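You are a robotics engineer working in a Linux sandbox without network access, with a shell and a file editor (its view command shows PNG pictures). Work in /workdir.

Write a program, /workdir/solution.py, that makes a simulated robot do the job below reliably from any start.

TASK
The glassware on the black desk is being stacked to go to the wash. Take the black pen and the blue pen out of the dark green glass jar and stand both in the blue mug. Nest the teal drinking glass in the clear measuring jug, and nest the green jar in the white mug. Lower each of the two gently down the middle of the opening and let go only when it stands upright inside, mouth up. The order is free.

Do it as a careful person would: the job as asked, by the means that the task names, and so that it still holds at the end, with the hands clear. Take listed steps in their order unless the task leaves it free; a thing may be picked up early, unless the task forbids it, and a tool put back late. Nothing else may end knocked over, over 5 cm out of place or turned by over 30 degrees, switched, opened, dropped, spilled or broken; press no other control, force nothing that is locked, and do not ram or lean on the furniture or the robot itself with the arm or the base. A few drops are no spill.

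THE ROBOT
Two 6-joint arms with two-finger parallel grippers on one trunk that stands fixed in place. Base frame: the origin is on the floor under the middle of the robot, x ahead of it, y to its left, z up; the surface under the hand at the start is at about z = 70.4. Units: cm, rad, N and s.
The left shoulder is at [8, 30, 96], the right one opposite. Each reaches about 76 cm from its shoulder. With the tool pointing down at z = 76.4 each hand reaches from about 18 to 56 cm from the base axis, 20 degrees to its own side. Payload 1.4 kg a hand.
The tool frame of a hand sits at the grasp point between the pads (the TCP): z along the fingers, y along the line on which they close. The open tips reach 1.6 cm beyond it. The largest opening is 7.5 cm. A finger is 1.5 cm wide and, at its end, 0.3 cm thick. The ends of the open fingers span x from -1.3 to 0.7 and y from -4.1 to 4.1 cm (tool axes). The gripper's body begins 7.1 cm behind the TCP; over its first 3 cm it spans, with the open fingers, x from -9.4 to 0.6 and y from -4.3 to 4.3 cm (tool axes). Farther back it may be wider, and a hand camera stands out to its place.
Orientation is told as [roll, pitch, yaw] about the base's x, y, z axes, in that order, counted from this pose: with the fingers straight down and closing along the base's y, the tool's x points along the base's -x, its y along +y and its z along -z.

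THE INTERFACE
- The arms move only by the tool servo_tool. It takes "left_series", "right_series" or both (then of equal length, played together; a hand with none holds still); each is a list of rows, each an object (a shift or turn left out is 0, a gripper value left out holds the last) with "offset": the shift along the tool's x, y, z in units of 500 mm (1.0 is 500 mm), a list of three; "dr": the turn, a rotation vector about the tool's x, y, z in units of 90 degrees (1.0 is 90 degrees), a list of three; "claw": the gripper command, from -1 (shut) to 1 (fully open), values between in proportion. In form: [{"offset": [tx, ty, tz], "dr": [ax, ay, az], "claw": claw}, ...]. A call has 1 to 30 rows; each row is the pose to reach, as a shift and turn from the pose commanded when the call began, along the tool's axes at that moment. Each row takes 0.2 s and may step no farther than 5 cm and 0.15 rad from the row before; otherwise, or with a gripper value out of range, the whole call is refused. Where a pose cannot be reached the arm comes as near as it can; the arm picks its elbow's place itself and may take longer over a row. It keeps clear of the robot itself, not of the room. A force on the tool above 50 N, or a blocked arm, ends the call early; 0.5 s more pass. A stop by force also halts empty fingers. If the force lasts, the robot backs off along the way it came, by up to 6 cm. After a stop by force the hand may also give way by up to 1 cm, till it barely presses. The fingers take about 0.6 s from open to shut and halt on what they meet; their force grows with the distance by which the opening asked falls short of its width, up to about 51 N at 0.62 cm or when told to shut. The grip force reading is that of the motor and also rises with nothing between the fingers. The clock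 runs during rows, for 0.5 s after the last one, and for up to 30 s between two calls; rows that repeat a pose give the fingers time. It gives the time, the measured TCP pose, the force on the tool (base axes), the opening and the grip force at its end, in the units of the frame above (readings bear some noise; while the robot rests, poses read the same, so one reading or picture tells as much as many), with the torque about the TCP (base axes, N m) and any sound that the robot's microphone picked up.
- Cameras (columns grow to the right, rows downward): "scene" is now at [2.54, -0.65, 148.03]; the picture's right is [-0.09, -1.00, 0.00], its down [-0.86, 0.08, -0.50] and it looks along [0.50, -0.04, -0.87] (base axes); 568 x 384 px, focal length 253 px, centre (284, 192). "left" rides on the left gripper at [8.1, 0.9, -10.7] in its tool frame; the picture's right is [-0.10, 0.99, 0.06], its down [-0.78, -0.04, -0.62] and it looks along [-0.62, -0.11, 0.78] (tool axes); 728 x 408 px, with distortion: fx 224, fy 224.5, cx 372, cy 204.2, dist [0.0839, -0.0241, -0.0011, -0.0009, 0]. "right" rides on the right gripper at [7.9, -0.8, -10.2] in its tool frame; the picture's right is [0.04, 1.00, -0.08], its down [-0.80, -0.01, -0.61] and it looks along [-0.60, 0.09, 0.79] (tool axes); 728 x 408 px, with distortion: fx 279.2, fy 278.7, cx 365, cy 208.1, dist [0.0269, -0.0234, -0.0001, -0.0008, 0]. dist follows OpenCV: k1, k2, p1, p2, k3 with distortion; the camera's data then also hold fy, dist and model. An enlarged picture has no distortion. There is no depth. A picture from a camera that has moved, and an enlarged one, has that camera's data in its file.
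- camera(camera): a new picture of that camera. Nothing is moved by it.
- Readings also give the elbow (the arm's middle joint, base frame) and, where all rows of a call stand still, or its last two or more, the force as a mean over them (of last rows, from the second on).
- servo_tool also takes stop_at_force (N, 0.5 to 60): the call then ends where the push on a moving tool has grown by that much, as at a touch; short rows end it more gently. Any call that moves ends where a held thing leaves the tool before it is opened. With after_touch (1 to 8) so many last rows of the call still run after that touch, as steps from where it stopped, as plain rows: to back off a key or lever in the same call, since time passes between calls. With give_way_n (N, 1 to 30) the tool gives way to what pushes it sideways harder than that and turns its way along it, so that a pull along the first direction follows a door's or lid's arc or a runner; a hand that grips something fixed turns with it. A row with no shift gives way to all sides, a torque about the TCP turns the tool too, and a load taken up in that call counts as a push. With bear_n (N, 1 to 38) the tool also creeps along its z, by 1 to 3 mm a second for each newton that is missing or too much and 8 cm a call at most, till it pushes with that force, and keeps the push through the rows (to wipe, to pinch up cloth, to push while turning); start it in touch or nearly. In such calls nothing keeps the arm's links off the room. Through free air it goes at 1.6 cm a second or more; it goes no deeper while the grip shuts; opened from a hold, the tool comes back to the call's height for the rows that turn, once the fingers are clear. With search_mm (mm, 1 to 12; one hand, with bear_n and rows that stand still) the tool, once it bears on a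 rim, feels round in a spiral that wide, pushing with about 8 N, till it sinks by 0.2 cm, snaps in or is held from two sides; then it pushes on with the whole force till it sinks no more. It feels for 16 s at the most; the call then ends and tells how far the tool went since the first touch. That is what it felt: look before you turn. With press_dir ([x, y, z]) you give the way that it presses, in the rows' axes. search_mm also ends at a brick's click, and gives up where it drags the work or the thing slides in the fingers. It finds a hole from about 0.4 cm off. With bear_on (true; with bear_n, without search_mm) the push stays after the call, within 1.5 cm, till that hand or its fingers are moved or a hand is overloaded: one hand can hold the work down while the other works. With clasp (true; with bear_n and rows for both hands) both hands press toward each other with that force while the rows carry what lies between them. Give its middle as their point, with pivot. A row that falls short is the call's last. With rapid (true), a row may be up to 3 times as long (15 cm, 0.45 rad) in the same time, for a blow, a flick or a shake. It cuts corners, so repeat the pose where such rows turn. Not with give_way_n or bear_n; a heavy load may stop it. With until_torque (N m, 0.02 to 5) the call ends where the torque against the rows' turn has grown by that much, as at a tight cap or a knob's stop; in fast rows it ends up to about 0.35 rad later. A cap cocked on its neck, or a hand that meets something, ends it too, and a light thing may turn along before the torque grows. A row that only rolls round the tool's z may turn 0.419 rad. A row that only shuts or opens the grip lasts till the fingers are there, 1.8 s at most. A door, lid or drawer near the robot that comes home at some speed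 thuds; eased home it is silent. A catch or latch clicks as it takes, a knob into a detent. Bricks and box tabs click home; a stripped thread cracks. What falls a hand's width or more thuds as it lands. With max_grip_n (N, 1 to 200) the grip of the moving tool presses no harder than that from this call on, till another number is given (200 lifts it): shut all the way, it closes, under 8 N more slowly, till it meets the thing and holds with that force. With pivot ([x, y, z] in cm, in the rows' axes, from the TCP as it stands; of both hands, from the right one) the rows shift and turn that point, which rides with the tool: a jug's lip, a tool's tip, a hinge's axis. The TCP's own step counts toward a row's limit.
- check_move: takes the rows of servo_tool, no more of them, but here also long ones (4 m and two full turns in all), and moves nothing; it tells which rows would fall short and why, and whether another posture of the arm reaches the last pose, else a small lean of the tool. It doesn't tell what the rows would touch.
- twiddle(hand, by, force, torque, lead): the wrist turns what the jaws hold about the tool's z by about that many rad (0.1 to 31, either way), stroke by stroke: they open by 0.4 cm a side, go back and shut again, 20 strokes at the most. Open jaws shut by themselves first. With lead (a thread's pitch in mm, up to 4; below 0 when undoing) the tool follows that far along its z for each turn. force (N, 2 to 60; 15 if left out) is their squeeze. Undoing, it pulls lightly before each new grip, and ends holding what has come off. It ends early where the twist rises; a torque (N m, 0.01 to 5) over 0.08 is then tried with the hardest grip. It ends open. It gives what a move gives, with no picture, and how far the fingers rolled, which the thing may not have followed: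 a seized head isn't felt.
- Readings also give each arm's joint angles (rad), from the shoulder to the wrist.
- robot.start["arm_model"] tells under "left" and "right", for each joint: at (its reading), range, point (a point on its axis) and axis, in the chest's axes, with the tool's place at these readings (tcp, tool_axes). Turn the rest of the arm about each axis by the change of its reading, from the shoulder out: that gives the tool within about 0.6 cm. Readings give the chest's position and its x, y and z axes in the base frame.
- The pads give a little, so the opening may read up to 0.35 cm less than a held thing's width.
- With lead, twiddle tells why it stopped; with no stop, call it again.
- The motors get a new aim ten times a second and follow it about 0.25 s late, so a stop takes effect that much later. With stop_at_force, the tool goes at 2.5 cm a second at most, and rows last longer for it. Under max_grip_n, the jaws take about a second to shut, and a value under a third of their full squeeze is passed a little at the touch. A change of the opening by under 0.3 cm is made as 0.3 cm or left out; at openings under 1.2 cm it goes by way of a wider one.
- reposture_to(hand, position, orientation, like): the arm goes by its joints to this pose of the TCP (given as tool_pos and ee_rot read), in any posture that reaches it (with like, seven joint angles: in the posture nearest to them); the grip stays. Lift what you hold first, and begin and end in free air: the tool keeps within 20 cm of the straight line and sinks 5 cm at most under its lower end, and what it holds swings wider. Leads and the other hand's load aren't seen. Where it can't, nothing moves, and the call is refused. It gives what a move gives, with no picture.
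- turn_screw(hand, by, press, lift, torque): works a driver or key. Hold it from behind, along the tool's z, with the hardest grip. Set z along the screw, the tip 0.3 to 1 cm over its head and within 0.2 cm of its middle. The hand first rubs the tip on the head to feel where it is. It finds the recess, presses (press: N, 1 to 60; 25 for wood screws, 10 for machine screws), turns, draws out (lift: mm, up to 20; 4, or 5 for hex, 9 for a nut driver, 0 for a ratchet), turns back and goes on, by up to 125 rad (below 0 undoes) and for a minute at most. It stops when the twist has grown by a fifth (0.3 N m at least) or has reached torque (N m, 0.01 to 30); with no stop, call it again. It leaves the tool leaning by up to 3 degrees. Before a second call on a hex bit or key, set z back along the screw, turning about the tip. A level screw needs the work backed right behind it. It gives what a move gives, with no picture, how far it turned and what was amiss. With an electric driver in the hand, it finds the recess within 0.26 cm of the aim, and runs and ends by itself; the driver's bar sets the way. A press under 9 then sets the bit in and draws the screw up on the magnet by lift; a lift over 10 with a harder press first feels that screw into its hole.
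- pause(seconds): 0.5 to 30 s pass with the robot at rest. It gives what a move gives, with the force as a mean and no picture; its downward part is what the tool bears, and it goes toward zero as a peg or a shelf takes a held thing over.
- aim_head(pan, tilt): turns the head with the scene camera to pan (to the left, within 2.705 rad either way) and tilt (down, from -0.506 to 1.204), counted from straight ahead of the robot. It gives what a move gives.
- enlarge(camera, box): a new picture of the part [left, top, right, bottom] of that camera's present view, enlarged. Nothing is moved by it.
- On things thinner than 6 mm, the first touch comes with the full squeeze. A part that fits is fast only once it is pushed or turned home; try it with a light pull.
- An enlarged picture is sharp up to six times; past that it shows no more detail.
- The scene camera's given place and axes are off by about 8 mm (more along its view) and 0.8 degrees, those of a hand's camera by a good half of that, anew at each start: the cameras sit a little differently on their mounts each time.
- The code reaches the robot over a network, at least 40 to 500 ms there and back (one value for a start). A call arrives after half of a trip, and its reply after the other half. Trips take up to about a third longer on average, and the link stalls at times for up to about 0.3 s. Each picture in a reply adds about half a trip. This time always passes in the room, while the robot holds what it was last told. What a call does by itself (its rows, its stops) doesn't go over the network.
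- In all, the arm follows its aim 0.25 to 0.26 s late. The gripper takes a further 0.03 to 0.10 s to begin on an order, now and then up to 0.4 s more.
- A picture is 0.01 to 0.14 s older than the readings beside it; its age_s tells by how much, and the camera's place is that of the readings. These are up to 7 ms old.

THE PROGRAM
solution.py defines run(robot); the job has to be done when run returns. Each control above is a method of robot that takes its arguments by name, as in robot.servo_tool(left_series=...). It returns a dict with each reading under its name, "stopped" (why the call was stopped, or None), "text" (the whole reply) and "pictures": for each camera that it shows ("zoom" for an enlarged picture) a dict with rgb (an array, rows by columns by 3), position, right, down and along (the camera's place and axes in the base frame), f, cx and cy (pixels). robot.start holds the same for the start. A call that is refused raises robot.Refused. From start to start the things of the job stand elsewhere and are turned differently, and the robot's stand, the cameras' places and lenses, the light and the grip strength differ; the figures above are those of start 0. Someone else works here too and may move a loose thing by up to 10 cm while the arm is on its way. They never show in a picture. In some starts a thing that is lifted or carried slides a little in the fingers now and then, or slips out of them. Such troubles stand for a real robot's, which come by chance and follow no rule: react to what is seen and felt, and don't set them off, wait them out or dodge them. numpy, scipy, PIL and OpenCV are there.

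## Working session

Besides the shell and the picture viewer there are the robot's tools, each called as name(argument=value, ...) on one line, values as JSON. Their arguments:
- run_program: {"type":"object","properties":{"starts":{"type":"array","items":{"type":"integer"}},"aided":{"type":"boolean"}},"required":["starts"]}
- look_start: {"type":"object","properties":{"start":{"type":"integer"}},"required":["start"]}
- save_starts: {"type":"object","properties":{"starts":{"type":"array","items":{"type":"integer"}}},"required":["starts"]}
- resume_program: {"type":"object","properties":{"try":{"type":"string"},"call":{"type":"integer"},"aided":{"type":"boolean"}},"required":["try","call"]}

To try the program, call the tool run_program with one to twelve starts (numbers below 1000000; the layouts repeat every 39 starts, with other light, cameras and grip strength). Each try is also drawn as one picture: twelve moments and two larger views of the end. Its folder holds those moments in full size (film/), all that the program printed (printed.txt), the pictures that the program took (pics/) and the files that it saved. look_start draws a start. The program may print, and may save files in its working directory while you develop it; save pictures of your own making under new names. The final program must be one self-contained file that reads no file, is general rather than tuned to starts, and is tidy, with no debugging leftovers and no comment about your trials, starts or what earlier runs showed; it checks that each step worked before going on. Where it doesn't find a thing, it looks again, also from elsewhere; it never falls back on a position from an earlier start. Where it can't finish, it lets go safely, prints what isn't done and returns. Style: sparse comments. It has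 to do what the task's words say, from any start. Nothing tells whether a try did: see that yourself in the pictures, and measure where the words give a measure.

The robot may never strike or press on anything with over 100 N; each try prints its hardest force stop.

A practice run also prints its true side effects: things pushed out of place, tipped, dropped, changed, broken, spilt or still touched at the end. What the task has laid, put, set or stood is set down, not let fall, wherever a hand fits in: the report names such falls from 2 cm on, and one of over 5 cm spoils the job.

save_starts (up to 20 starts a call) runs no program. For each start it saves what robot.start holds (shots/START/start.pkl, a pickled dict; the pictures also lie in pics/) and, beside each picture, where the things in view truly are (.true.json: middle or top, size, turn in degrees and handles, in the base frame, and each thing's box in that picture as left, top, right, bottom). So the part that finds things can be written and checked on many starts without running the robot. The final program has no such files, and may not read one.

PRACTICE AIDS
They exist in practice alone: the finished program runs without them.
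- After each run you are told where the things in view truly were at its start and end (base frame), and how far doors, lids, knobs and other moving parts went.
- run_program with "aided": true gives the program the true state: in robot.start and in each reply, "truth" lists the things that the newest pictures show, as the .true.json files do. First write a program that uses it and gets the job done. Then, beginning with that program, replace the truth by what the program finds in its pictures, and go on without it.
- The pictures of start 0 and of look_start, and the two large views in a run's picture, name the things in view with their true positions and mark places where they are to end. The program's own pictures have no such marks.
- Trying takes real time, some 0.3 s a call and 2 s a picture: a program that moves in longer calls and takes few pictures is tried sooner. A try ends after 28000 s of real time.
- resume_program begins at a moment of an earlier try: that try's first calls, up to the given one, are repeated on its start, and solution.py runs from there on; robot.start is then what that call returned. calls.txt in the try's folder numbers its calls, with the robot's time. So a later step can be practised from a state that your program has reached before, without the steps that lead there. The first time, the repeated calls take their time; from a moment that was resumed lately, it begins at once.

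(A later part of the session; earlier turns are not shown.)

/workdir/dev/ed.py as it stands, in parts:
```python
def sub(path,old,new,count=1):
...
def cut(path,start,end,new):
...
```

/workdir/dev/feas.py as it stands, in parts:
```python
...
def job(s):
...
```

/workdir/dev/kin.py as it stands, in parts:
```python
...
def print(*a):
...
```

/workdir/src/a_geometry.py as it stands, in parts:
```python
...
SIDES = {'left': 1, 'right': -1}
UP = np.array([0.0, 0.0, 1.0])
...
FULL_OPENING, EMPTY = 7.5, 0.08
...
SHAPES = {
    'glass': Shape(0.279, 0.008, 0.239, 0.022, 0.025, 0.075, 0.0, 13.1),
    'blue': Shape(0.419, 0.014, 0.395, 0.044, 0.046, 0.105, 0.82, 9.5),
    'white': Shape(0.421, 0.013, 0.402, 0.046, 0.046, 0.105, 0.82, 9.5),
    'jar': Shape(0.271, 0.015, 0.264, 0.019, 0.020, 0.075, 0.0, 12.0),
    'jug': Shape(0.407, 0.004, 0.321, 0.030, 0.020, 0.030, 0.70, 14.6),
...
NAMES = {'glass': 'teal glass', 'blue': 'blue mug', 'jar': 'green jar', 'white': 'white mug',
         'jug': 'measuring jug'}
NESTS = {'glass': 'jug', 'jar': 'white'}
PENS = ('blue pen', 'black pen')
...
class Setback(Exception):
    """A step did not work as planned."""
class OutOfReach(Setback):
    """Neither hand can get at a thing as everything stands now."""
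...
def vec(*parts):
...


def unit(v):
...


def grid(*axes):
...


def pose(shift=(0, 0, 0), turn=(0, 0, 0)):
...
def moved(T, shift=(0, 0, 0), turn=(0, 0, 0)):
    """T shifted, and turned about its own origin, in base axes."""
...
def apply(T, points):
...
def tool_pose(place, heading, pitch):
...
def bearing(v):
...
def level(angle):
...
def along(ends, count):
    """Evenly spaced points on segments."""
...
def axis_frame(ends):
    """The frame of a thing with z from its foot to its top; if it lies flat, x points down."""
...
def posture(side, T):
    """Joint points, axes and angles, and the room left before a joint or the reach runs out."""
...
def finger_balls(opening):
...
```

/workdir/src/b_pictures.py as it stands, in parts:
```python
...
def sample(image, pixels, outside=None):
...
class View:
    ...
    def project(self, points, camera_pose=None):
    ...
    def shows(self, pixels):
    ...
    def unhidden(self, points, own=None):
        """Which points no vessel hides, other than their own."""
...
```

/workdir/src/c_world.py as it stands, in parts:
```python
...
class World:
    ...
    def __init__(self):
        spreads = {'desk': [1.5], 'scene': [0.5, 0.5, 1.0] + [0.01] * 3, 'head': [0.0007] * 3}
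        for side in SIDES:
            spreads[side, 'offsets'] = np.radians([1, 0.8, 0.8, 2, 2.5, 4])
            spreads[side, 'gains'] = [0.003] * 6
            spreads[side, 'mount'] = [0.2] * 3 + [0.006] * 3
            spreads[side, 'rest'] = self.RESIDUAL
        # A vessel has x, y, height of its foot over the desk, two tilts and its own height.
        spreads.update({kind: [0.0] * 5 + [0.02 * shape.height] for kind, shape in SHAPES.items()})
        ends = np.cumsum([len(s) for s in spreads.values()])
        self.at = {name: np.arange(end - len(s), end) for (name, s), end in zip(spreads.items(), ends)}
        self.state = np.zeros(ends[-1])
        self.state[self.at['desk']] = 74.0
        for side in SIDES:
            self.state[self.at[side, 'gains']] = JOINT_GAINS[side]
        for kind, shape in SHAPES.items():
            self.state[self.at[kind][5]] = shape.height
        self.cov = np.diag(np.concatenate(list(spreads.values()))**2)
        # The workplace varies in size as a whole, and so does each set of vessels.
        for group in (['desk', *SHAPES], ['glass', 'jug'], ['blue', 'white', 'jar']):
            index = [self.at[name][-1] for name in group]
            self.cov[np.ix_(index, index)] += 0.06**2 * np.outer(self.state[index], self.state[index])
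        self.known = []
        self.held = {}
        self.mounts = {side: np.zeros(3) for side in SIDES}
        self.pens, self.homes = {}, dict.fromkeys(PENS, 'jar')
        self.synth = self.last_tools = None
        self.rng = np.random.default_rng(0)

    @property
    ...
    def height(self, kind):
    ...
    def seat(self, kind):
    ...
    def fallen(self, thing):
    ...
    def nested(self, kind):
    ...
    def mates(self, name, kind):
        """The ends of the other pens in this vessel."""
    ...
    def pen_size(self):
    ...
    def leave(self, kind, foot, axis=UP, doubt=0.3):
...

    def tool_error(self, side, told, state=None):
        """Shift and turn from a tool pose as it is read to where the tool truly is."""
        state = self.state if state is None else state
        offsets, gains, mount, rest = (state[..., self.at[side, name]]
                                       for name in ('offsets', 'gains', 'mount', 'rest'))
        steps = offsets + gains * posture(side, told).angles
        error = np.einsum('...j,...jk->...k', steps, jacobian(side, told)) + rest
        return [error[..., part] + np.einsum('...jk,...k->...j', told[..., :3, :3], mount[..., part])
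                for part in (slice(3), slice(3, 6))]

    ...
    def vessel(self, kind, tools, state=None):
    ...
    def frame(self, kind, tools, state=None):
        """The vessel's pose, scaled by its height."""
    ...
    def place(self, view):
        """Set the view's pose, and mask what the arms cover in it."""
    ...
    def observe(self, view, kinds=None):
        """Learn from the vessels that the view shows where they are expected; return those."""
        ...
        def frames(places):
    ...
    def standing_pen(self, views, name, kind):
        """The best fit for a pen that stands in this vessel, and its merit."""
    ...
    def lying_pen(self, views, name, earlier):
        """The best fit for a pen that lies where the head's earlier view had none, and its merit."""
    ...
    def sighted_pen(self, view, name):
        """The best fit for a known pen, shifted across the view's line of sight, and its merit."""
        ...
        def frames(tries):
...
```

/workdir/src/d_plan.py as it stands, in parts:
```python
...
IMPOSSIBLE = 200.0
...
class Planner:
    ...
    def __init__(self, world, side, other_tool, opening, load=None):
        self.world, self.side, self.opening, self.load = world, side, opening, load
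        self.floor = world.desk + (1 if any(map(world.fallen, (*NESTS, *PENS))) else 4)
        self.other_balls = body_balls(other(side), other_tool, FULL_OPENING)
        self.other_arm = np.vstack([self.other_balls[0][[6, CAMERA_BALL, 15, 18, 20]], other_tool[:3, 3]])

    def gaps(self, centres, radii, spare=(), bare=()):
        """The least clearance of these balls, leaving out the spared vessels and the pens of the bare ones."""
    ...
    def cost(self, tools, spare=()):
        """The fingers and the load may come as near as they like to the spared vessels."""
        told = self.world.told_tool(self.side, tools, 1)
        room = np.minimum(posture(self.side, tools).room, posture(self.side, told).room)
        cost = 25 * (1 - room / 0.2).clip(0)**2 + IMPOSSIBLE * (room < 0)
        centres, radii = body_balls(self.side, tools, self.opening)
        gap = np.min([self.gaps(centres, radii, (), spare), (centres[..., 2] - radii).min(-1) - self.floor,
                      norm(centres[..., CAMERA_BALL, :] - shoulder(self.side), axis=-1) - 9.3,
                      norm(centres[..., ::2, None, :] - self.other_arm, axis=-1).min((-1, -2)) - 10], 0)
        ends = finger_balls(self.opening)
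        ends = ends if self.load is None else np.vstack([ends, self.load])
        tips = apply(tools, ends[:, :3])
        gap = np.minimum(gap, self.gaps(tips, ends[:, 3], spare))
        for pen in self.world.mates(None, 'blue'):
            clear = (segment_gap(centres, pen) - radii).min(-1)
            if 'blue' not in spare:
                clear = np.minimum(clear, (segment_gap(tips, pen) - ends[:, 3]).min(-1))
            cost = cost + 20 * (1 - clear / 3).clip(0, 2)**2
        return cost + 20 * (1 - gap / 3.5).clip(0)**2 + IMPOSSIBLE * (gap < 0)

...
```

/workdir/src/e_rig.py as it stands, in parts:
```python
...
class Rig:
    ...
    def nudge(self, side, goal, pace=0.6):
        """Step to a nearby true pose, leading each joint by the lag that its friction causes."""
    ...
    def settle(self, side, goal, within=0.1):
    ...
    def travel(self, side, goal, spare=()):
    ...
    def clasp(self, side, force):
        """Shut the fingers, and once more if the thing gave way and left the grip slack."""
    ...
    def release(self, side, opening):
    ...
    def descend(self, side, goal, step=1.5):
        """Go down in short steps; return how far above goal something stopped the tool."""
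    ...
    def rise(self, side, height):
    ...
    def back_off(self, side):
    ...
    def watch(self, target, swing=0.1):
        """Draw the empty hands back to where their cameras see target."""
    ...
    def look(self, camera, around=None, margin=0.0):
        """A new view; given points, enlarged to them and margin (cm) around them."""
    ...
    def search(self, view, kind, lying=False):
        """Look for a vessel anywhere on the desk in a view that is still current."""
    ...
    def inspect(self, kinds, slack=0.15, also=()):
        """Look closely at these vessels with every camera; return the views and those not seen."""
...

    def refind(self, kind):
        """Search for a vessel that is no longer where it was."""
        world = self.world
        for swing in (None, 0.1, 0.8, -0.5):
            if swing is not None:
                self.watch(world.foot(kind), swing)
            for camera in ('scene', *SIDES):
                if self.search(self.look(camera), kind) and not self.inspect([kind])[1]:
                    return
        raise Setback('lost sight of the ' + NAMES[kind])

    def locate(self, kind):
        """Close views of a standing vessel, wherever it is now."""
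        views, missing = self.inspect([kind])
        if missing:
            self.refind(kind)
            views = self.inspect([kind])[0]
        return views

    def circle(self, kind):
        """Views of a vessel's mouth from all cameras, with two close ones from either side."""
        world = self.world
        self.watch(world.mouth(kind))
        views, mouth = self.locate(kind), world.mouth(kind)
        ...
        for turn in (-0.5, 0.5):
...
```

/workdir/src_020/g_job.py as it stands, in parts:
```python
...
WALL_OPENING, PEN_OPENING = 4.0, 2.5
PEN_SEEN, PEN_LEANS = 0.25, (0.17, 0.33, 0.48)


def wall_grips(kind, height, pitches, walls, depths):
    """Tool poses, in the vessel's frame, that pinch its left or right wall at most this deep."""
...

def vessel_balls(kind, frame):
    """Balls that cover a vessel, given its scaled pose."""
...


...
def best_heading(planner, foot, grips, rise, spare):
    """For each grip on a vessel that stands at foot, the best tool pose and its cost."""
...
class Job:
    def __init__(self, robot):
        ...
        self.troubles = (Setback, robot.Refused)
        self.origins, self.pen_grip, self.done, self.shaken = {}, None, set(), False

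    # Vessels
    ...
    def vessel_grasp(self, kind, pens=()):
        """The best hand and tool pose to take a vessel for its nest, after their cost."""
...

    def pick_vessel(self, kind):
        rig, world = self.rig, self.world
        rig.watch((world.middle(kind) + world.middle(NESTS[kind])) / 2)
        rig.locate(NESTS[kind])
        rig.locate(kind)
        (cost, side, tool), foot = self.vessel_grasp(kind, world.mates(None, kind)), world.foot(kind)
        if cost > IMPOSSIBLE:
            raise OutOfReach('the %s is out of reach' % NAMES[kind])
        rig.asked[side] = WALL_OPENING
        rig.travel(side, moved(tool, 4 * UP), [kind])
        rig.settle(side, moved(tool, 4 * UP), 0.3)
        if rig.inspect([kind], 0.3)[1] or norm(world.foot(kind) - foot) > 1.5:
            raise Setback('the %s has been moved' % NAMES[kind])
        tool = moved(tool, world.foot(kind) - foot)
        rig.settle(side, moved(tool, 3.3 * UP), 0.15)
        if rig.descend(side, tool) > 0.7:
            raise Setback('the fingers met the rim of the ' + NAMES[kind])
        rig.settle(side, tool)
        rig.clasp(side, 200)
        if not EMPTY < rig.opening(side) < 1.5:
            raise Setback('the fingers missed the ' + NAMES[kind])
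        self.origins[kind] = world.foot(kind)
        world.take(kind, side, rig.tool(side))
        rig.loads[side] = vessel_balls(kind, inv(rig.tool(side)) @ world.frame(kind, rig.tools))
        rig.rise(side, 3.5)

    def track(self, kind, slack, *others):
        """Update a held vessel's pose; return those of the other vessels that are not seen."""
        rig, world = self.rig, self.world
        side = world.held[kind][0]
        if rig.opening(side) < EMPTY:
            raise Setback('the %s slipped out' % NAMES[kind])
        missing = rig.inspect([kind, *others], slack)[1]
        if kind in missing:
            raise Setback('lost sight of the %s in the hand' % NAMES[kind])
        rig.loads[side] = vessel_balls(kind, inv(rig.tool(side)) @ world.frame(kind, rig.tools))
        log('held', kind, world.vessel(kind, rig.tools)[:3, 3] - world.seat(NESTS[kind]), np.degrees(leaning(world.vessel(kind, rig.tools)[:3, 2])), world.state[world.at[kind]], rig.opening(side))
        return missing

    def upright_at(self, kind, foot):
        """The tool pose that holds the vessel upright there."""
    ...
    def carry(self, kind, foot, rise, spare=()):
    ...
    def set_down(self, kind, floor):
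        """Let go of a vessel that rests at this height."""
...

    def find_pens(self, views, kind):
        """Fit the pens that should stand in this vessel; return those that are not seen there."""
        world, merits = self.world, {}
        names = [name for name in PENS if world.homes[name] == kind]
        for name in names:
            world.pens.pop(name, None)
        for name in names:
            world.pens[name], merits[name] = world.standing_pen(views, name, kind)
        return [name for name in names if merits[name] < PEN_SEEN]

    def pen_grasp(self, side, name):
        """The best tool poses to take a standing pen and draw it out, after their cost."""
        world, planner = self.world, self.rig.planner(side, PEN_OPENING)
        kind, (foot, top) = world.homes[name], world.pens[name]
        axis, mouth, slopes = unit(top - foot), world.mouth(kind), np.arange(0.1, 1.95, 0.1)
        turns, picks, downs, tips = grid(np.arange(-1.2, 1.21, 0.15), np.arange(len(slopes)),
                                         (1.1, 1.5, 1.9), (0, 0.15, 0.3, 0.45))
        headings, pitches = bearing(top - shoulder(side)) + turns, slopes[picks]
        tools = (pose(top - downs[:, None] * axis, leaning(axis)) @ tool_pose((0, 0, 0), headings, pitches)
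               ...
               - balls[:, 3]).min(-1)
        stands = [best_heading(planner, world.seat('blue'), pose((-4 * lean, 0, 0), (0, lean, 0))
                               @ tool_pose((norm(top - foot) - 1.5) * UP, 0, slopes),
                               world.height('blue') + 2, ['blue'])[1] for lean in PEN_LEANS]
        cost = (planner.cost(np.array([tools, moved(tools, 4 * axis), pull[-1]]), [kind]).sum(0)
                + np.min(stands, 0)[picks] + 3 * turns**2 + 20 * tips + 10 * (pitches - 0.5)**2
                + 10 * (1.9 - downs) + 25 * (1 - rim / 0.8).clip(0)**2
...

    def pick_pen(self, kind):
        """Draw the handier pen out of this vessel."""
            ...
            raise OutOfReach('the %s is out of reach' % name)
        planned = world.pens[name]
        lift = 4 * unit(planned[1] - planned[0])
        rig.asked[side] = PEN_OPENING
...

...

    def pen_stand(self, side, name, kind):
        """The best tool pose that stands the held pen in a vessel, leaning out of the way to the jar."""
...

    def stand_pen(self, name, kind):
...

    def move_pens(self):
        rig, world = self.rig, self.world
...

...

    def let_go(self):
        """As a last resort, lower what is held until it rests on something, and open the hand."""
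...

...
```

```bash
cd /workdir/dev && python3 - <<'E'
from ed import *
cut('e_rig.py','''    def refind(self''','''    def locate(''','''    def refind(self, kind):
        """Search for a vessel that is no longer where it was, standing or lying."""
        world = self.world
        for swing in (None, 0.1, 0.8, -0.5):
            if swing is not None:
                self.watch(world.foot(kind), swing)
            for camera in ('scene', *SIDES):
                view, fits = self.look(camera), [(0, world.state, world.cov)]
                for lying in range(1 + (kind in NESTS)):
                    world.state, world.cov = fits[0][1].copy(), fits[0][2].copy()
                    if self.search(view, kind, lying):
                        views, missing = self.inspect([kind])
                        shares, counts = np.transpose([seen.matches.get(kind, (0, 0)) for seen in views])
                        merit = shares @ counts / (counts.sum() + 10) - 0.1 * lying - len(missing)
                        fits.append((merit, world.state, world.cov))
                merit, world.state, world.cov = max(fits, key=lambda fit: fit[0])
                log('refind', kind, [round(float(fit[0]), 2) for fit in fits], world.ends(kind).ravel())
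                if merit > 0:
                    return
        raise Setback('lost sight of the ' + NAMES[kind])

''')
sub('e_rig.py','"""Close views of a standing vessel, wherever it is now."""','"""Close views of a vessel, wherever it is now."""')
sub('e_rig.py','''    def circle(self, kind):''','''    def overlook(self):
        """The head's view of the desk around the vessels, with the arms out of its way."""
        middles = [self.world.middle(kind) for kind in SHAPES]
        self.watch(np.mean(middles, 0), 0.6)
        view = self.look('scene', middles, 17)
        self.world.observe(view)
        return view

    def circle(self, kind):''')

sub('a_geometry.py',"""         'jug': 'measuring jug'}""","""         'jug': 'measuring jug', 'blue pen': 'blue pen', 'black pen': 'black pen'}""")

cut('g_job.py','''    def pick_vessel(self''','''    def track(''','''    def pick_vessel(self, kind):
        rig, world = self.rig, self.world
        for _ in range(4):
            axis = world.mouth(kind) - world.foot(kind)
            rig.watch((world.middle(kind) + world.middle(NESTS[kind])) / 2)
            rig.locate(NESTS[kind])
            rig.locate(kind)
            if not world.fallen(kind):
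                break
            if axis @ (world.mouth(kind) - world.foot(kind)) < -world.height(kind)**2 / 2:
                world.reverse(kind)
            self.raise_fallen(kind)
        else:
            raise OutOfReach('the %s still lies on its side' % NAMES[kind])
        cost, side, tool = self.vessel_grasp(kind, world.mates(None, kind))
        if cost > IMPOSSIBLE:
            raise OutOfReach('the %s is out of reach' % NAMES[kind])
        self.origins[kind] = world.foot(kind)
        self.take_vessel(kind, side, tool, 4 * UP, WALL_OPENING)
        rig.rise(side, 3.5)

    def take_vessel(self, kind, side, tool, lift, opening):
        """Grasp a vessel with this tool pose, coming from lift away."""
        rig, world, planned = self.rig, self.world, self.world.ends(kind)
        rig.asked[side] = opening
        rig.travel(side, moved(tool, lift), [kind])
        rig.settle(side, moved(tool, lift), 0.3)
        if rig.inspect([kind], 0.3)[1] or norm(world.mouth(kind) - planned[1]) > 1.5:
            raise Setback('the %s has been moved' % NAMES[kind])
        tool = axis_frame(world.ends(kind)) @ inv(axis_frame(planned)) @ tool
        rig.settle(side, moved(tool, 0.83 * lift), 0.15)
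        if rig.descend(side, tool) > 0.7:
            raise Setback('the fingers came down on the ' + NAMES[kind])
        rig.settle(side, tool)
        rig.clasp(side, 200 if opening == WALL_OPENING else 30)
        if not EMPTY < rig.opening(side) < (1.5 if opening == WALL_OPENING else opening):
            if world.fallen(kind):  # its two ends look alike, and this may have been the closed one
                world.reverse(kind)
            raise Setback('the fingers missed the ' + NAMES[kind])
        world.take(kind, side, rig.tool(side))
        rig.loads[side] = vessel_balls(kind, inv(rig.tool(side)) @ world.frame(kind, rig.tools))

''')
sub('c_world.py','''    def tool_error(self''','''    def reverse(self, kind):
        """Swap the ends of a lying vessel."""
        foot, mouth = self.ends(kind)
        self.leave(kind, vec(*mouth[:2], foot[2]), unit(mouth - foot) * (-1, -1, 1))

    def tool_error(self''')

cut('g_job.py','''    def find_pens(self''','''    def pen_grasp(''','''    def find_pens(self, views, kind):
        """Fit the pens that should stand in this vessel; return their merits."""
        world, merits = self.world, {}
        names = [name for name in PENS if world.homes[name] == kind]
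        for name in names:
            world.pens.pop(name, None)
        for name in names:
            world.pens[name], merits[name] = world.standing_pen(views, name, kind)
        return merits

    def stand_costs(self, planner, pitches):
        """The cost of standing a pen in the blue mug, for each pitch of the hand against the pen."""
        world = self.world
        grips = tool_pose((world.pen_size()[0] - 1.5) * UP, 0, pitches)
        return np.min([best_heading(planner, world.seat('blue'), pose((-4 * lean, 0, 0), (0, lean, 0)) @ grips,
                                    world.height('blue') + 2, ['blue'])[1] for lean in PEN_LEANS], 0)

''')
cut('g_job.py','''        stands = [best_heading(''','''        cost = (planner.cost(np.array([tools, moved(tools, 4 * axis)''','')
sub('g_job.py',"np.min(stands, 0)[picks]","self.stand_costs(planner, slopes)[picks]")
cut('g_job.py','''        planned = world.pens[name]
''','''    def pen_stand(''','''        foot, top = world.pens[name]
        shift = self.take_pen(name, side, tool, 4 * unit(top - foot), PEN_OPENING)
        for stage in pull:
            rig.nudge(side, moved(stage, shift), pace=1.0)

    def take_pen(self, name, side, tool, lift, opening):
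        """Grasp a pen with this tool pose, coming from lift away; return the correction that it took."""
        rig, world, planned = self.rig, self.world, self.world.pens[name]
        lying = world.fallen(name)
        kind = 'blue' if lying else world.homes[name]
        rig.asked[side] = opening
        rig.travel(side, moved(tool, lift), [kind])
        rig.settle(side, moved(tool, lift), 0.3)
        views, missing = rig.inspect([kind], 0.3, planned)
        if missing:
            raise Setback('the %s has been moved' % NAMES[kind])
        ends, merit = world.sighted_pen(views[-1], name)
        shift = (ends[1] - planned[1]) * (merit > PEN_SEEN) * (1, 1, not lying)
        if norm(shift) > 1.3:
            raise Setback('the %s has moved' % name)
        tool = moved(tool, shift + 0.8 * lying * UP)
        rig.settle(side, moved(tool, lift))
        if rig.descend(side, tool) > 0.7:
            raise Setback('the fingers met something over the ' + name)
        rig.settle(side, tool)
        if lying:
            rig.descend(side, moved(tool, -1.4 * UP), 0.5)
        rig.clasp(side, 25)
        if not 0.35 < rig.opening(side) < 1.45:
            raise Setback('the fingers missed the ' + name)
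        self.pen_grip = apply(inv(rig.tool(side)), world.pens.pop(name)) * (1, 0, 1)
        world.homes[name], rig.loads[side] = side, np.c_[along(self.pen_grip, 8), np.ones(8)]
        return shift

''')
cut('g_job.py','''    def move_pens(self''','''    def let_go(''','''    def check_pens(self):
        rig, world = self.rig, self.world
        rig.watch(world.mouth('blue'))
        merits = self.find_pens(rig.locate('blue'), 'blue')
        if min(merits.values(), default=1) < PEN_CERTAIN:
            merits = self.find_pens(rig.circle('blue'), 'blue')
        for name, merit in merits.items():
            if merit < PEN_CERTAIN:
                self.seek_pen(name)
        self.done |= {name for name in merits if world.homes[name] == 'blue'}

    def move_pens(self):
        rig, world = self.rig, self.world
        self.done -= set(PENS)
        self.bare_desk = self.bare_desk or rig.overlook()
        for _ in range(7):
            for name in PENS:
                if world.homes[name] in SIDES:
                    self.stand_pen(name, 'blue')
            for name in PENS:
                if world.homes[name] not in SHAPES:
                    self.seek_pen(name)
            self.check_pens()
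            kinds = set(world.homes.values()) & set(SHAPES) - {'blue'}
            lying = [name for name in PENS if world.fallen(name)]
            if kinds:
                kind = kinds.pop()
                self.find_pens(rig.circle(kind), kind)
                self.pick_pen(kind)
            elif lying:
                self.raise_fallen(lying[0])
            else:
                break
        if not self.done >= set(PENS):
            raise Setback('not in the blue mug: ' + ', '.join(set(PENS) - self.done))

    # Things that have fallen

    def seek_pen(self, name):
        """Look for a pen on the desk, and in the vessels near its last known place."""
        rig, world = self.rig, self.world
        last = world.pens[name]
        views = [rig.overlook()] + [rig.look(side, last, 20) for side in SIDES]
        for view in views[1:]:
            world.observe(view)
        ends, merit = world.lying_pen(views, name, self.bare_desk)
        options = [(PEN_SEEN, None, last), (merit - 0.4, 'desk', ends)]
        for kind in SHAPES:
            if norm((world.foot(kind) - last[0])[:2]) < 9 and not world.fallen(kind):
                world.homes[name] = kind
                options.append((self.find_pens(rig.circle(kind), kind)[name], kind, world.pens[name]))
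        _, world.homes[name], world.pens[name] = max(options, key=lambda option: option[0])
        log('seek', name, [(round(float(merit), 2), home) for merit, home, _ in options], world.pens[name].ravel())

    def free_spots(self, thing):
        """Places on the desk, between the vessels, that look bare."""
        world, view = self.world, self.rig.overlook()
        corners = np.array([*self.origins.values(), world.ends(thing).mean(0), *map(world.foot, SHAPES)])
        spots = np.vstack([corners, world.rng.dirichlet(np.full(len(corners), 0.2), 200) @ corners])
        spots[:, 2] = world.desk
        angles, radii = grid(np.arange(24) * np.pi / 12, (1, 2, 3, 4, 5))
        patches = spots[:, None] + radii[:, None] * level(angles)
        pixels = view.project(patches)
        shades, shown = sample(view.image, pixels).max(-1), view.shows(pixels) & view.unhidden(patches)
        bare = ((shades > 2.2 * np.median(shades[shown]) + 5) & shown).sum(1) < 2
        roomy = self.rig.planner('left').gaps(spots[:, None] + 5 * UP, np.array([4.0]), [thing]) > 1
        return spots[bare & roomy][:30]

    def end_grasps(self, thing, frames, spots):
        """For each frame of a lying thing, the best grasp at its top that lets a hand stand it up."""
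        world, options = self.world, []
        if thing in PENS:
            (length, radius), pitches = world.pen_size(), np.arange(1.0, 1.95, 0.1)
            grips, opening = tool_pose((length - 2) * UP, 0, pitches) @ pose((0.15, 0, radius - 1.6)), PEN_OPENING
            spins, lifts = np.arange(-0.3, 0.31, 0.15), np.tile(4 * UP, (len(frames), 1))
        else:
            radius = SHAPES[thing].foot * world.height(thing)
            pitches, walls = grid(np.arange(0.7, 1.36, 0.08), (1, -1))
            grips, opening = wall_grips(thing, world.height(thing), pitches, walls, 2.2 + 0 * walls), WALL_OPENING
            spins, lifts = np.arange(-1, 1.01, 0.2), 3.5 * frames[:, :3, 2]
        spun, awkward = desk_grips(grips, spins, opening, radius)
        tools = frames[:, None, None] @ spun
        for side in SIDES:
            planner = self.rig.planner(side, opening, laden=False)
            stands = np.array([self.stand_costs(planner, pitches)] if thing in PENS else
                              [best_heading(planner, spot, grips, 4, [thing])[1] + 100 * (pitches - 1).clip(0)**2
                               for spot in spots])
            costs = (planner.cost(tools, [thing]) + planner.cost(moved(tools, lifts[:, None, None]), [thing])
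                     + awkward + stands.min(0))
            picks = [np.unravel_index(cost.argmin(), cost.shape) for cost in costs]
            options.append([Grasp(cost[pick], side, tool[pick], lift, opening, spots[stands[:, pick[1]].argmin()])
                            for cost, tool, lift, pick in zip(costs, tools, lifts, picks)])
        return [min(pair, key=lambda grasp: grasp.cost) for pair in zip(*options)]

    def middle_grasp(self, thing):
        """The best grasp across the middle of a lying thing."""
        world, ends, options = self.world, self.world.ends(thing), []
        if thing in PENS:
            radius, opening = world.pen_size()[1], PEN_OPENING
        else:
            radius, opening, ends = SHAPES[thing].foot * world.height(thing), FULL_OPENING, along(ends, 5)[[0, 3]]
        grips = (tool_pose(norm(ends[1] - ends[0]) / 2 * UP, 0, np.arange(1.2, 2.55, 0.1))
                 @ pose((0.15, 0, min(radius, 1) - 1.6)))
        grips, awkward = desk_grips(grips, np.arange(-0.6, 0.61, 0.15), opening, radius)
        tools, lift = axis_frame(np.array([ends, ends[::-1]]))[:, None, None] @ grips, (3.5 + radius) * UP
        for side in SIDES:
            planner = self.rig.planner(side, opening, laden=False)
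            cost = (planner.cost(np.array([tools, moved(tools, lift)]), [thing]).sum(0) + awkward
                    + 2 * posture(side, tools).angles[..., 5]**2)
            tool = tools.reshape(-1, 4, 4)[cost.argmin()]
            options.append(Grasp(cost.min(), side, tool, -norm(lift) * tool[:3, 2], opening, None))
        return min(options, key=lambda grasp: grasp.cost)

    def lay_better(self, thing, side, grip, spots):
        """Lay a thing that is held across its middle down again, so that its top can be taken."""
        rig, world = self.rig, self.world
        start = rig.tool(side)
        middle = apply(start, grip).mean(0)
        places, turns = grid(np.arange(len(spots)), np.arange(-2.4, 2.41, 0.4))
        tools = pose(vec(*spots[places].T[:2], middle[2]), vec(0, 0, turns)) @ pose(-middle) @ start
        tools = np.concatenate([start[None], world.rng.permutation(tools)])
        costs = rig.planner(side, FULL_OPENING).cost(np.array([tools, moved(tools, 4 * UP)])).sum(0)
        costs[0] = 0
        tools, costs = tools[costs < 60][:60], costs[costs < 60][:60]
        costs += [grasp.cost for grasp in self.end_grasps(thing, axis_frame(apply(tools, grip)), spots)]
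        tool = tools[costs.argmin()]
        log('lay', len(costs), costs.min(), apply(tool, grip).ravel())
        rig.rise(side, 3)
        rig.travel(side, moved(tool, 3 * UP))
        rig.descend(side, tool, 0.8)
        rig.release(side, rig.opening(side) + 1.5)
        foot, top = ends = apply(tool, grip)
        if thing in PENS:
            world.homes[thing], world.pens[thing] = 'desk', ends
        else:
            world.leave(thing, foot, unit(top - foot))
        rig.nudge(side, rig.tool(side) @ pose((0, 0, -6)))

    def raise_fallen(self, thing):
        """Take up a lying pen, or stand a lying vessel up; if it lies awkwardly, only lay it better."""
        rig, world, spots = self.rig, self.world, self.free_spots(thing)
        if not len(spots):
            raise OutOfReach('no room on the desk for the ' + NAMES[thing])
        grasp = min(self.end_grasps(thing, axis_frame(world.ends(thing))[None], spots)[0], self.middle_grasp(thing),
                    key=lambda grasp: grasp.cost + 70 * (grasp.spot is None))
        log('fallen', thing, len(spots), grasp.cost, grasp.side, grasp.tool[:3, 2], grasp.spot)
        if grasp.cost > IMPOSSIBLE:
            raise OutOfReach('the %s lies out of reach' % NAMES[thing])
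        take = self.take_pen if thing in PENS else self.take_vessel
        take(thing, grasp.side, grasp.tool, grasp.lift, grasp.opening)
        if grasp.spot is None:
            grip = self.pen_grip if thing in PENS else apply(world.held[thing][1], [0 * UP, world.height(thing) * UP])
            self.lay_better(thing, grasp.side, grip, spots)
            return
        rig.rise(grasp.side, 5)
        if thing in NESTS:
            self.origins[thing] = grasp.spot
            self.put_back()

    # The whole

    def recover(self):
        """Note what has left the fingers, and lift the hands clear."""
        rig, world = self.rig, self.world
        for side in SIDES:
            if rig.asked[side] == 0:
                rig.grip(side, 0)
                if rig.loads[side] is None or rig.opening(side) < EMPTY:
                    rig.release(side, rig.opening(side) + 1.5)
                    for kind in list(world.held):
                        world.leave(kind, vec(*world.vessel(kind, rig.tools)[:2, 3], world.desk))
                        if world.nested(kind):
                            world.leave(kind, world.seat(NESTS[kind]))
                    for name in PENS:
                        if world.homes[name] == side:
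                            world.homes[name], world.pens[name] = None, apply(rig.tool(side), self.pen_grip)
            rig.back_off(side)

    def put_back(self):
        """Return what is still held to where it came from."""
        rig, world = self.rig, self.world
        for kind, (side, _) in list(world.held.items()):
            self.carry(kind, self.origins[kind], 4)
            rig.watch(self.origins[kind] + 8 * UP)
            for _ in range(2):
                rig.inspect([kind], 0.3)
                rig.settle(side, self.upright_at(kind, self.origins[kind] + 2 * UP), 0.3)
            rig.descend(side, self.upright_at(kind, self.origins[kind] - 0.4 * UP), 0.8)
            self.set_down(kind, world.desk)
        for name in PENS:
            if world.homes[name] in SIDES:
                self.stand_pen(name, 'jar')

''')
sub('g_job.py',"PEN_SEEN, PEN_LEANS = 0.25, (0.17, 0.33, 0.48)\n","PEN_SEEN, PEN_CERTAIN, PEN_LEANS = 0.25, 0.38, (0.17, 0.33, 0.48)\nGrasp = namedtuple('Grasp', 'cost side tool lift opening spot')\n")
sub('g_job.py','''def vessel_balls(''','''def desk_grips(grips, spins, opening, radius):
    """Grips spun about the axis of a lying thing, with the fingers kept above the desk; and their cost."""
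    grips, balls = pose(turn=vec(0, 0, spins))[:, None] @ grips, finger_balls(opening)
    excess = ((apply(grips, balls[:, :3])[..., 0] + balls[:, 3]).max(-1) - radius).clip(0)
    return moved(grips, vec(-excess, 0, 0)), 150 * excess**2 + 15 * spins[:, None]**2


def vessel_balls(''')
sub('g_job.py',"        self.origins, self.pen_grip, self.done, self.shaken = {}, None, set(), False\n","        self.origins, self.done, self.shaken = {}, set(), False\n        self.pen_grip = self.bare_desk = None\n")
sub('d_plan.py',"world.desk + (1 if any(map(world.fallen, (*NESTS, *PENS))) else 4)","world.desk + world.clutter")
sub('d_plan.py',"        self.floor = world.desk + world.clutter\n","")
sub('d_plan.py',"- self.floor,","- self.world.desk - self.world.headroom,")
sub('c_world.py',"        self.synth = self.last_tools = None\n","        self.synth = self.last_tools = None\n        self.headroom = 4.0  # that the arms keep over the small things on the desk\n")
sub('g_job.py','''        if not len(spots):
''','''        world.headroom = 0.5
        if not len(spots):
''')
E
sh ../build.sh; cat > ff.py <<'E'
"""feasibility of picking fallen things at random places"""
from feas import *
rng=np.random.default_rng(int(sys.argv[1])); R=[]
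for s in rng.permutation(39)[:14]:
  for thing in ('glass','jar','black pen'):
    try: j=job(s); w=j.world; assert len(w.known)==5
    except Exception as e: continue
    w.headroom=.5; j.origins={'glass':w.foot('glass')}
    src,dst=dict(glass=('glass','jug'),jar=('jar','white')).get(thing,('jar','blue')); a,b=w.foot(src),w.foot(dst)
    if thing!='glass': w.leave('glass',w.seat('jug'))
    if thing=='jar': j.origins['jar']=a; w.homes=dict.fromkeys(C.PENS,'blue')
    L,r=w.pen_size() if thing in C.PENS else (w.height(thing),w.height(thing)*C.SHAPES[thing].foot)
    while True:
        m=a+rng.uniform(0,.8)*(b-a)+rng.normal(size=3)*(5,5,0)+r*C.UP; u=C.level(rng.uniform(0,6.3)); ends=np.array([m-L/2*u,m+L/2*u])
        if m[0]>27 and j.rig.planner('left').gaps(C.along(ends,4),np.full(4,r),[thing])>0.1: break
    if thing in C.PENS: w.homes[thing]='desk'; w.pens[thing]=ends
    else: w.leave(thing,ends[0],u)
    corners=np.array([*j.origins.values(),m,*map(w.foot,C.SHAPES)]); spots=np.vstack([corners,rng.dirichlet(np.full(len(corners),.2),200)@corners]); spots[:,2]=w.desk
    spots=spots[j.rig.planner('left').gaps(spots[:,None]+5*C.UP,np.array([4.]),[thing])>1][:30]
    t=time.time(); g=j.end_grasps(thing,C.axis_frame(ends)[None],spots)[0]; h=j.middle_grasp(thing); lay=np.nan; n=0
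    if h.cost+70<g.cost and h.cost<200:
        grip=C.apply(C.inv(h.tool),ends); start=h.tool
        if thing in C.PENS: j.rig.loads[h.side]=np.c_[C.along(grip,8),np.ones(8)]
        else: w.take(thing,h.side,start); j.rig.loads[h.side]=np.c_[C.along(grip,3),np.full(3,r)]
        places,turns=C.grid(np.arange(len(spots)),np.arange(-2.4,2.41,.4))
        tools=rng.permutation(C.pose(C.vec(*spots[places].T[:2],m[2]),C.vec(0,0,turns))@C.pose(-m)@start)
        costs=j.rig.planner(h.side,7.5).cost(np.array([tools,C.moved(tools,4*C.UP)])).sum(0); tools,costs=tools[costs<60][:60],costs[costs<60][:60]; n=len(costs)
        if n: lay=min(costs+[x.cost for x in j.end_grasps(thing,C.axis_frame(C.apply(tools,grip)),spots)])
    print(thing[:3],s,m[:2].round(),'yaw %4.0f'%np.degrees(C.bearing(u)),'end %s%4.0f mid %s%4.0f lay %4.0f/%d %.0fs'%(g.side[0],g.cost,h.side[0],h.cost,lay,n,time.time()-t),flush=True)
E
export OMP_NUM_THREADS=1 OPENBLAS_NUM_THREADS=1; python3 ff.py 0 2>&1 | sort
```

```text
bla 10 [85. 18.] yaw  -62 end l21497 mid l3870 lay  nan/0 0s
bla 11 [50. 45.] yaw -176 end l1837 mid l 478 lay  nan/0 0s
bla 17 [55. 22.] yaw  134 end l1323 mid l 508 lay  nan/0 0s
bla 2 [51. 20.] yaw  -50 end l 508 mid l 263 lay  nan/0 0s
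bla 21 [ 59. -51.] yaw  -23 end r2091 mid r  30 lay    3/60 0s
bla 22 [47. -4.] yaw -102 end l  32 mid r   9 lay  nan/0 0s
bla 23 [58. 23.] yaw  -47 end l 557 mid l 570 lay  nan/0 0s
bla 24 [54. 27.] yaw  163 end l2022 mid l 250 lay  nan/0 0s
bla 26 [42. 52.] yaw -118 end l 804 mid l  98 lay   37/60 0s
bla 3 [62. 20.] yaw  148 end l1313 mid l  86 lay    6/24 0s
bla 36 [68. 11.] yaw -167 end l1550 mid l 635 lay  nan/0 0s
bla 37 [59. 20.] yaw  -12 end l1426 mid l  48 lay   44/60 0s
bla 4 [59.  2.] yaw   42 end l1172 mid l  85 lay  nan/0 0s
gla 10 [ 50. -26.] yaw   23 end r3598 mid r   5 lay   22/60 2s
gla 11 [60.  1.] yaw  -63 end r  25 mid r  13 lay  nan/0 0s
gla 17 [ 46. -18.] yaw   29 end l 875 mid r  19 lay   15/60 1s
gla 2 [ 41. -28.] yaw   67 end r  41 mid r   3 lay  nan/0 1s
gla 21 [ 30. -66.] yaw  -23 end r1202 mid r  36 lay   36/60 3s
gla 22 [ 36. -31.] yaw -148 end r  51 mid r   1 lay  nan/0 1s
gla 23 [ 39. -26.] yaw  143 end r 251 mid r   8 lay   15/60 2s
gla 24 [ 49. -17.] yaw   97 end r 675 mid r   6 lay   44/60 2s
gla 26 [52.  6.] yaw   69 end l  13 mid r   2 lay  nan/0 1s
gla 3 [ 41. -14.] yaw  163 end r 260 mid r   2 lay    8/60 2s
gla 36 [ 37. -36.] yaw  121 end r  22 mid r   5 lay  nan/0 1s
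gla 37 [ 34. -31.] yaw   63 end r 520 mid r   6 lay    4/60 2s
gla 4 [ 48. -29.] yaw -178 end l  36 mid r   3 lay  nan/0 1s
jar 10 [75. 22.] yaw   37 end l17791 mid l 501 lay  nan/0 0s
jar 11 [61. 42.] yaw  -52 end l 639 mid l 475 lay  nan/0 0s
jar 17 [61. 18.] yaw  140 end l1055 mid l  18 lay  520/60 2s
jar 2 [63. 17.] yaw  113 end l 687 mid l  27 lay   46/60 2s
jar 21 [ 48. -52.] yaw  -88 end r 519 mid r  79 lay   28/32 2s
jar 22 [62.  9.] yaw  -28 end r5679 mid l  16 lay   41/41 2s
jar 23 [57. 11.] yaw   55 end l 730 mid l  30 lay   32/60 2s
jar 24 [64. 20.] yaw -105 end l  58 mid l 249 lay  nan/0 0s
jar 26 [56. 62.] yaw -111 end l 287 mid l  12 lay    9/60 2s
jar 3 [58. 18.] yaw  128 end l 550 mid l 250 lay  nan/0 0s
jar 36 [71. -1.] yaw   85 end l  49 mid r 871 lay  nan/0 1s
jar 37 [46.  2.] yaw -124 end l 635 mid l  28 lay   51/15 2s
jar 4 [63. -8.] yaw -180 end l 787 mid r  41 lay   19/60 2s
```

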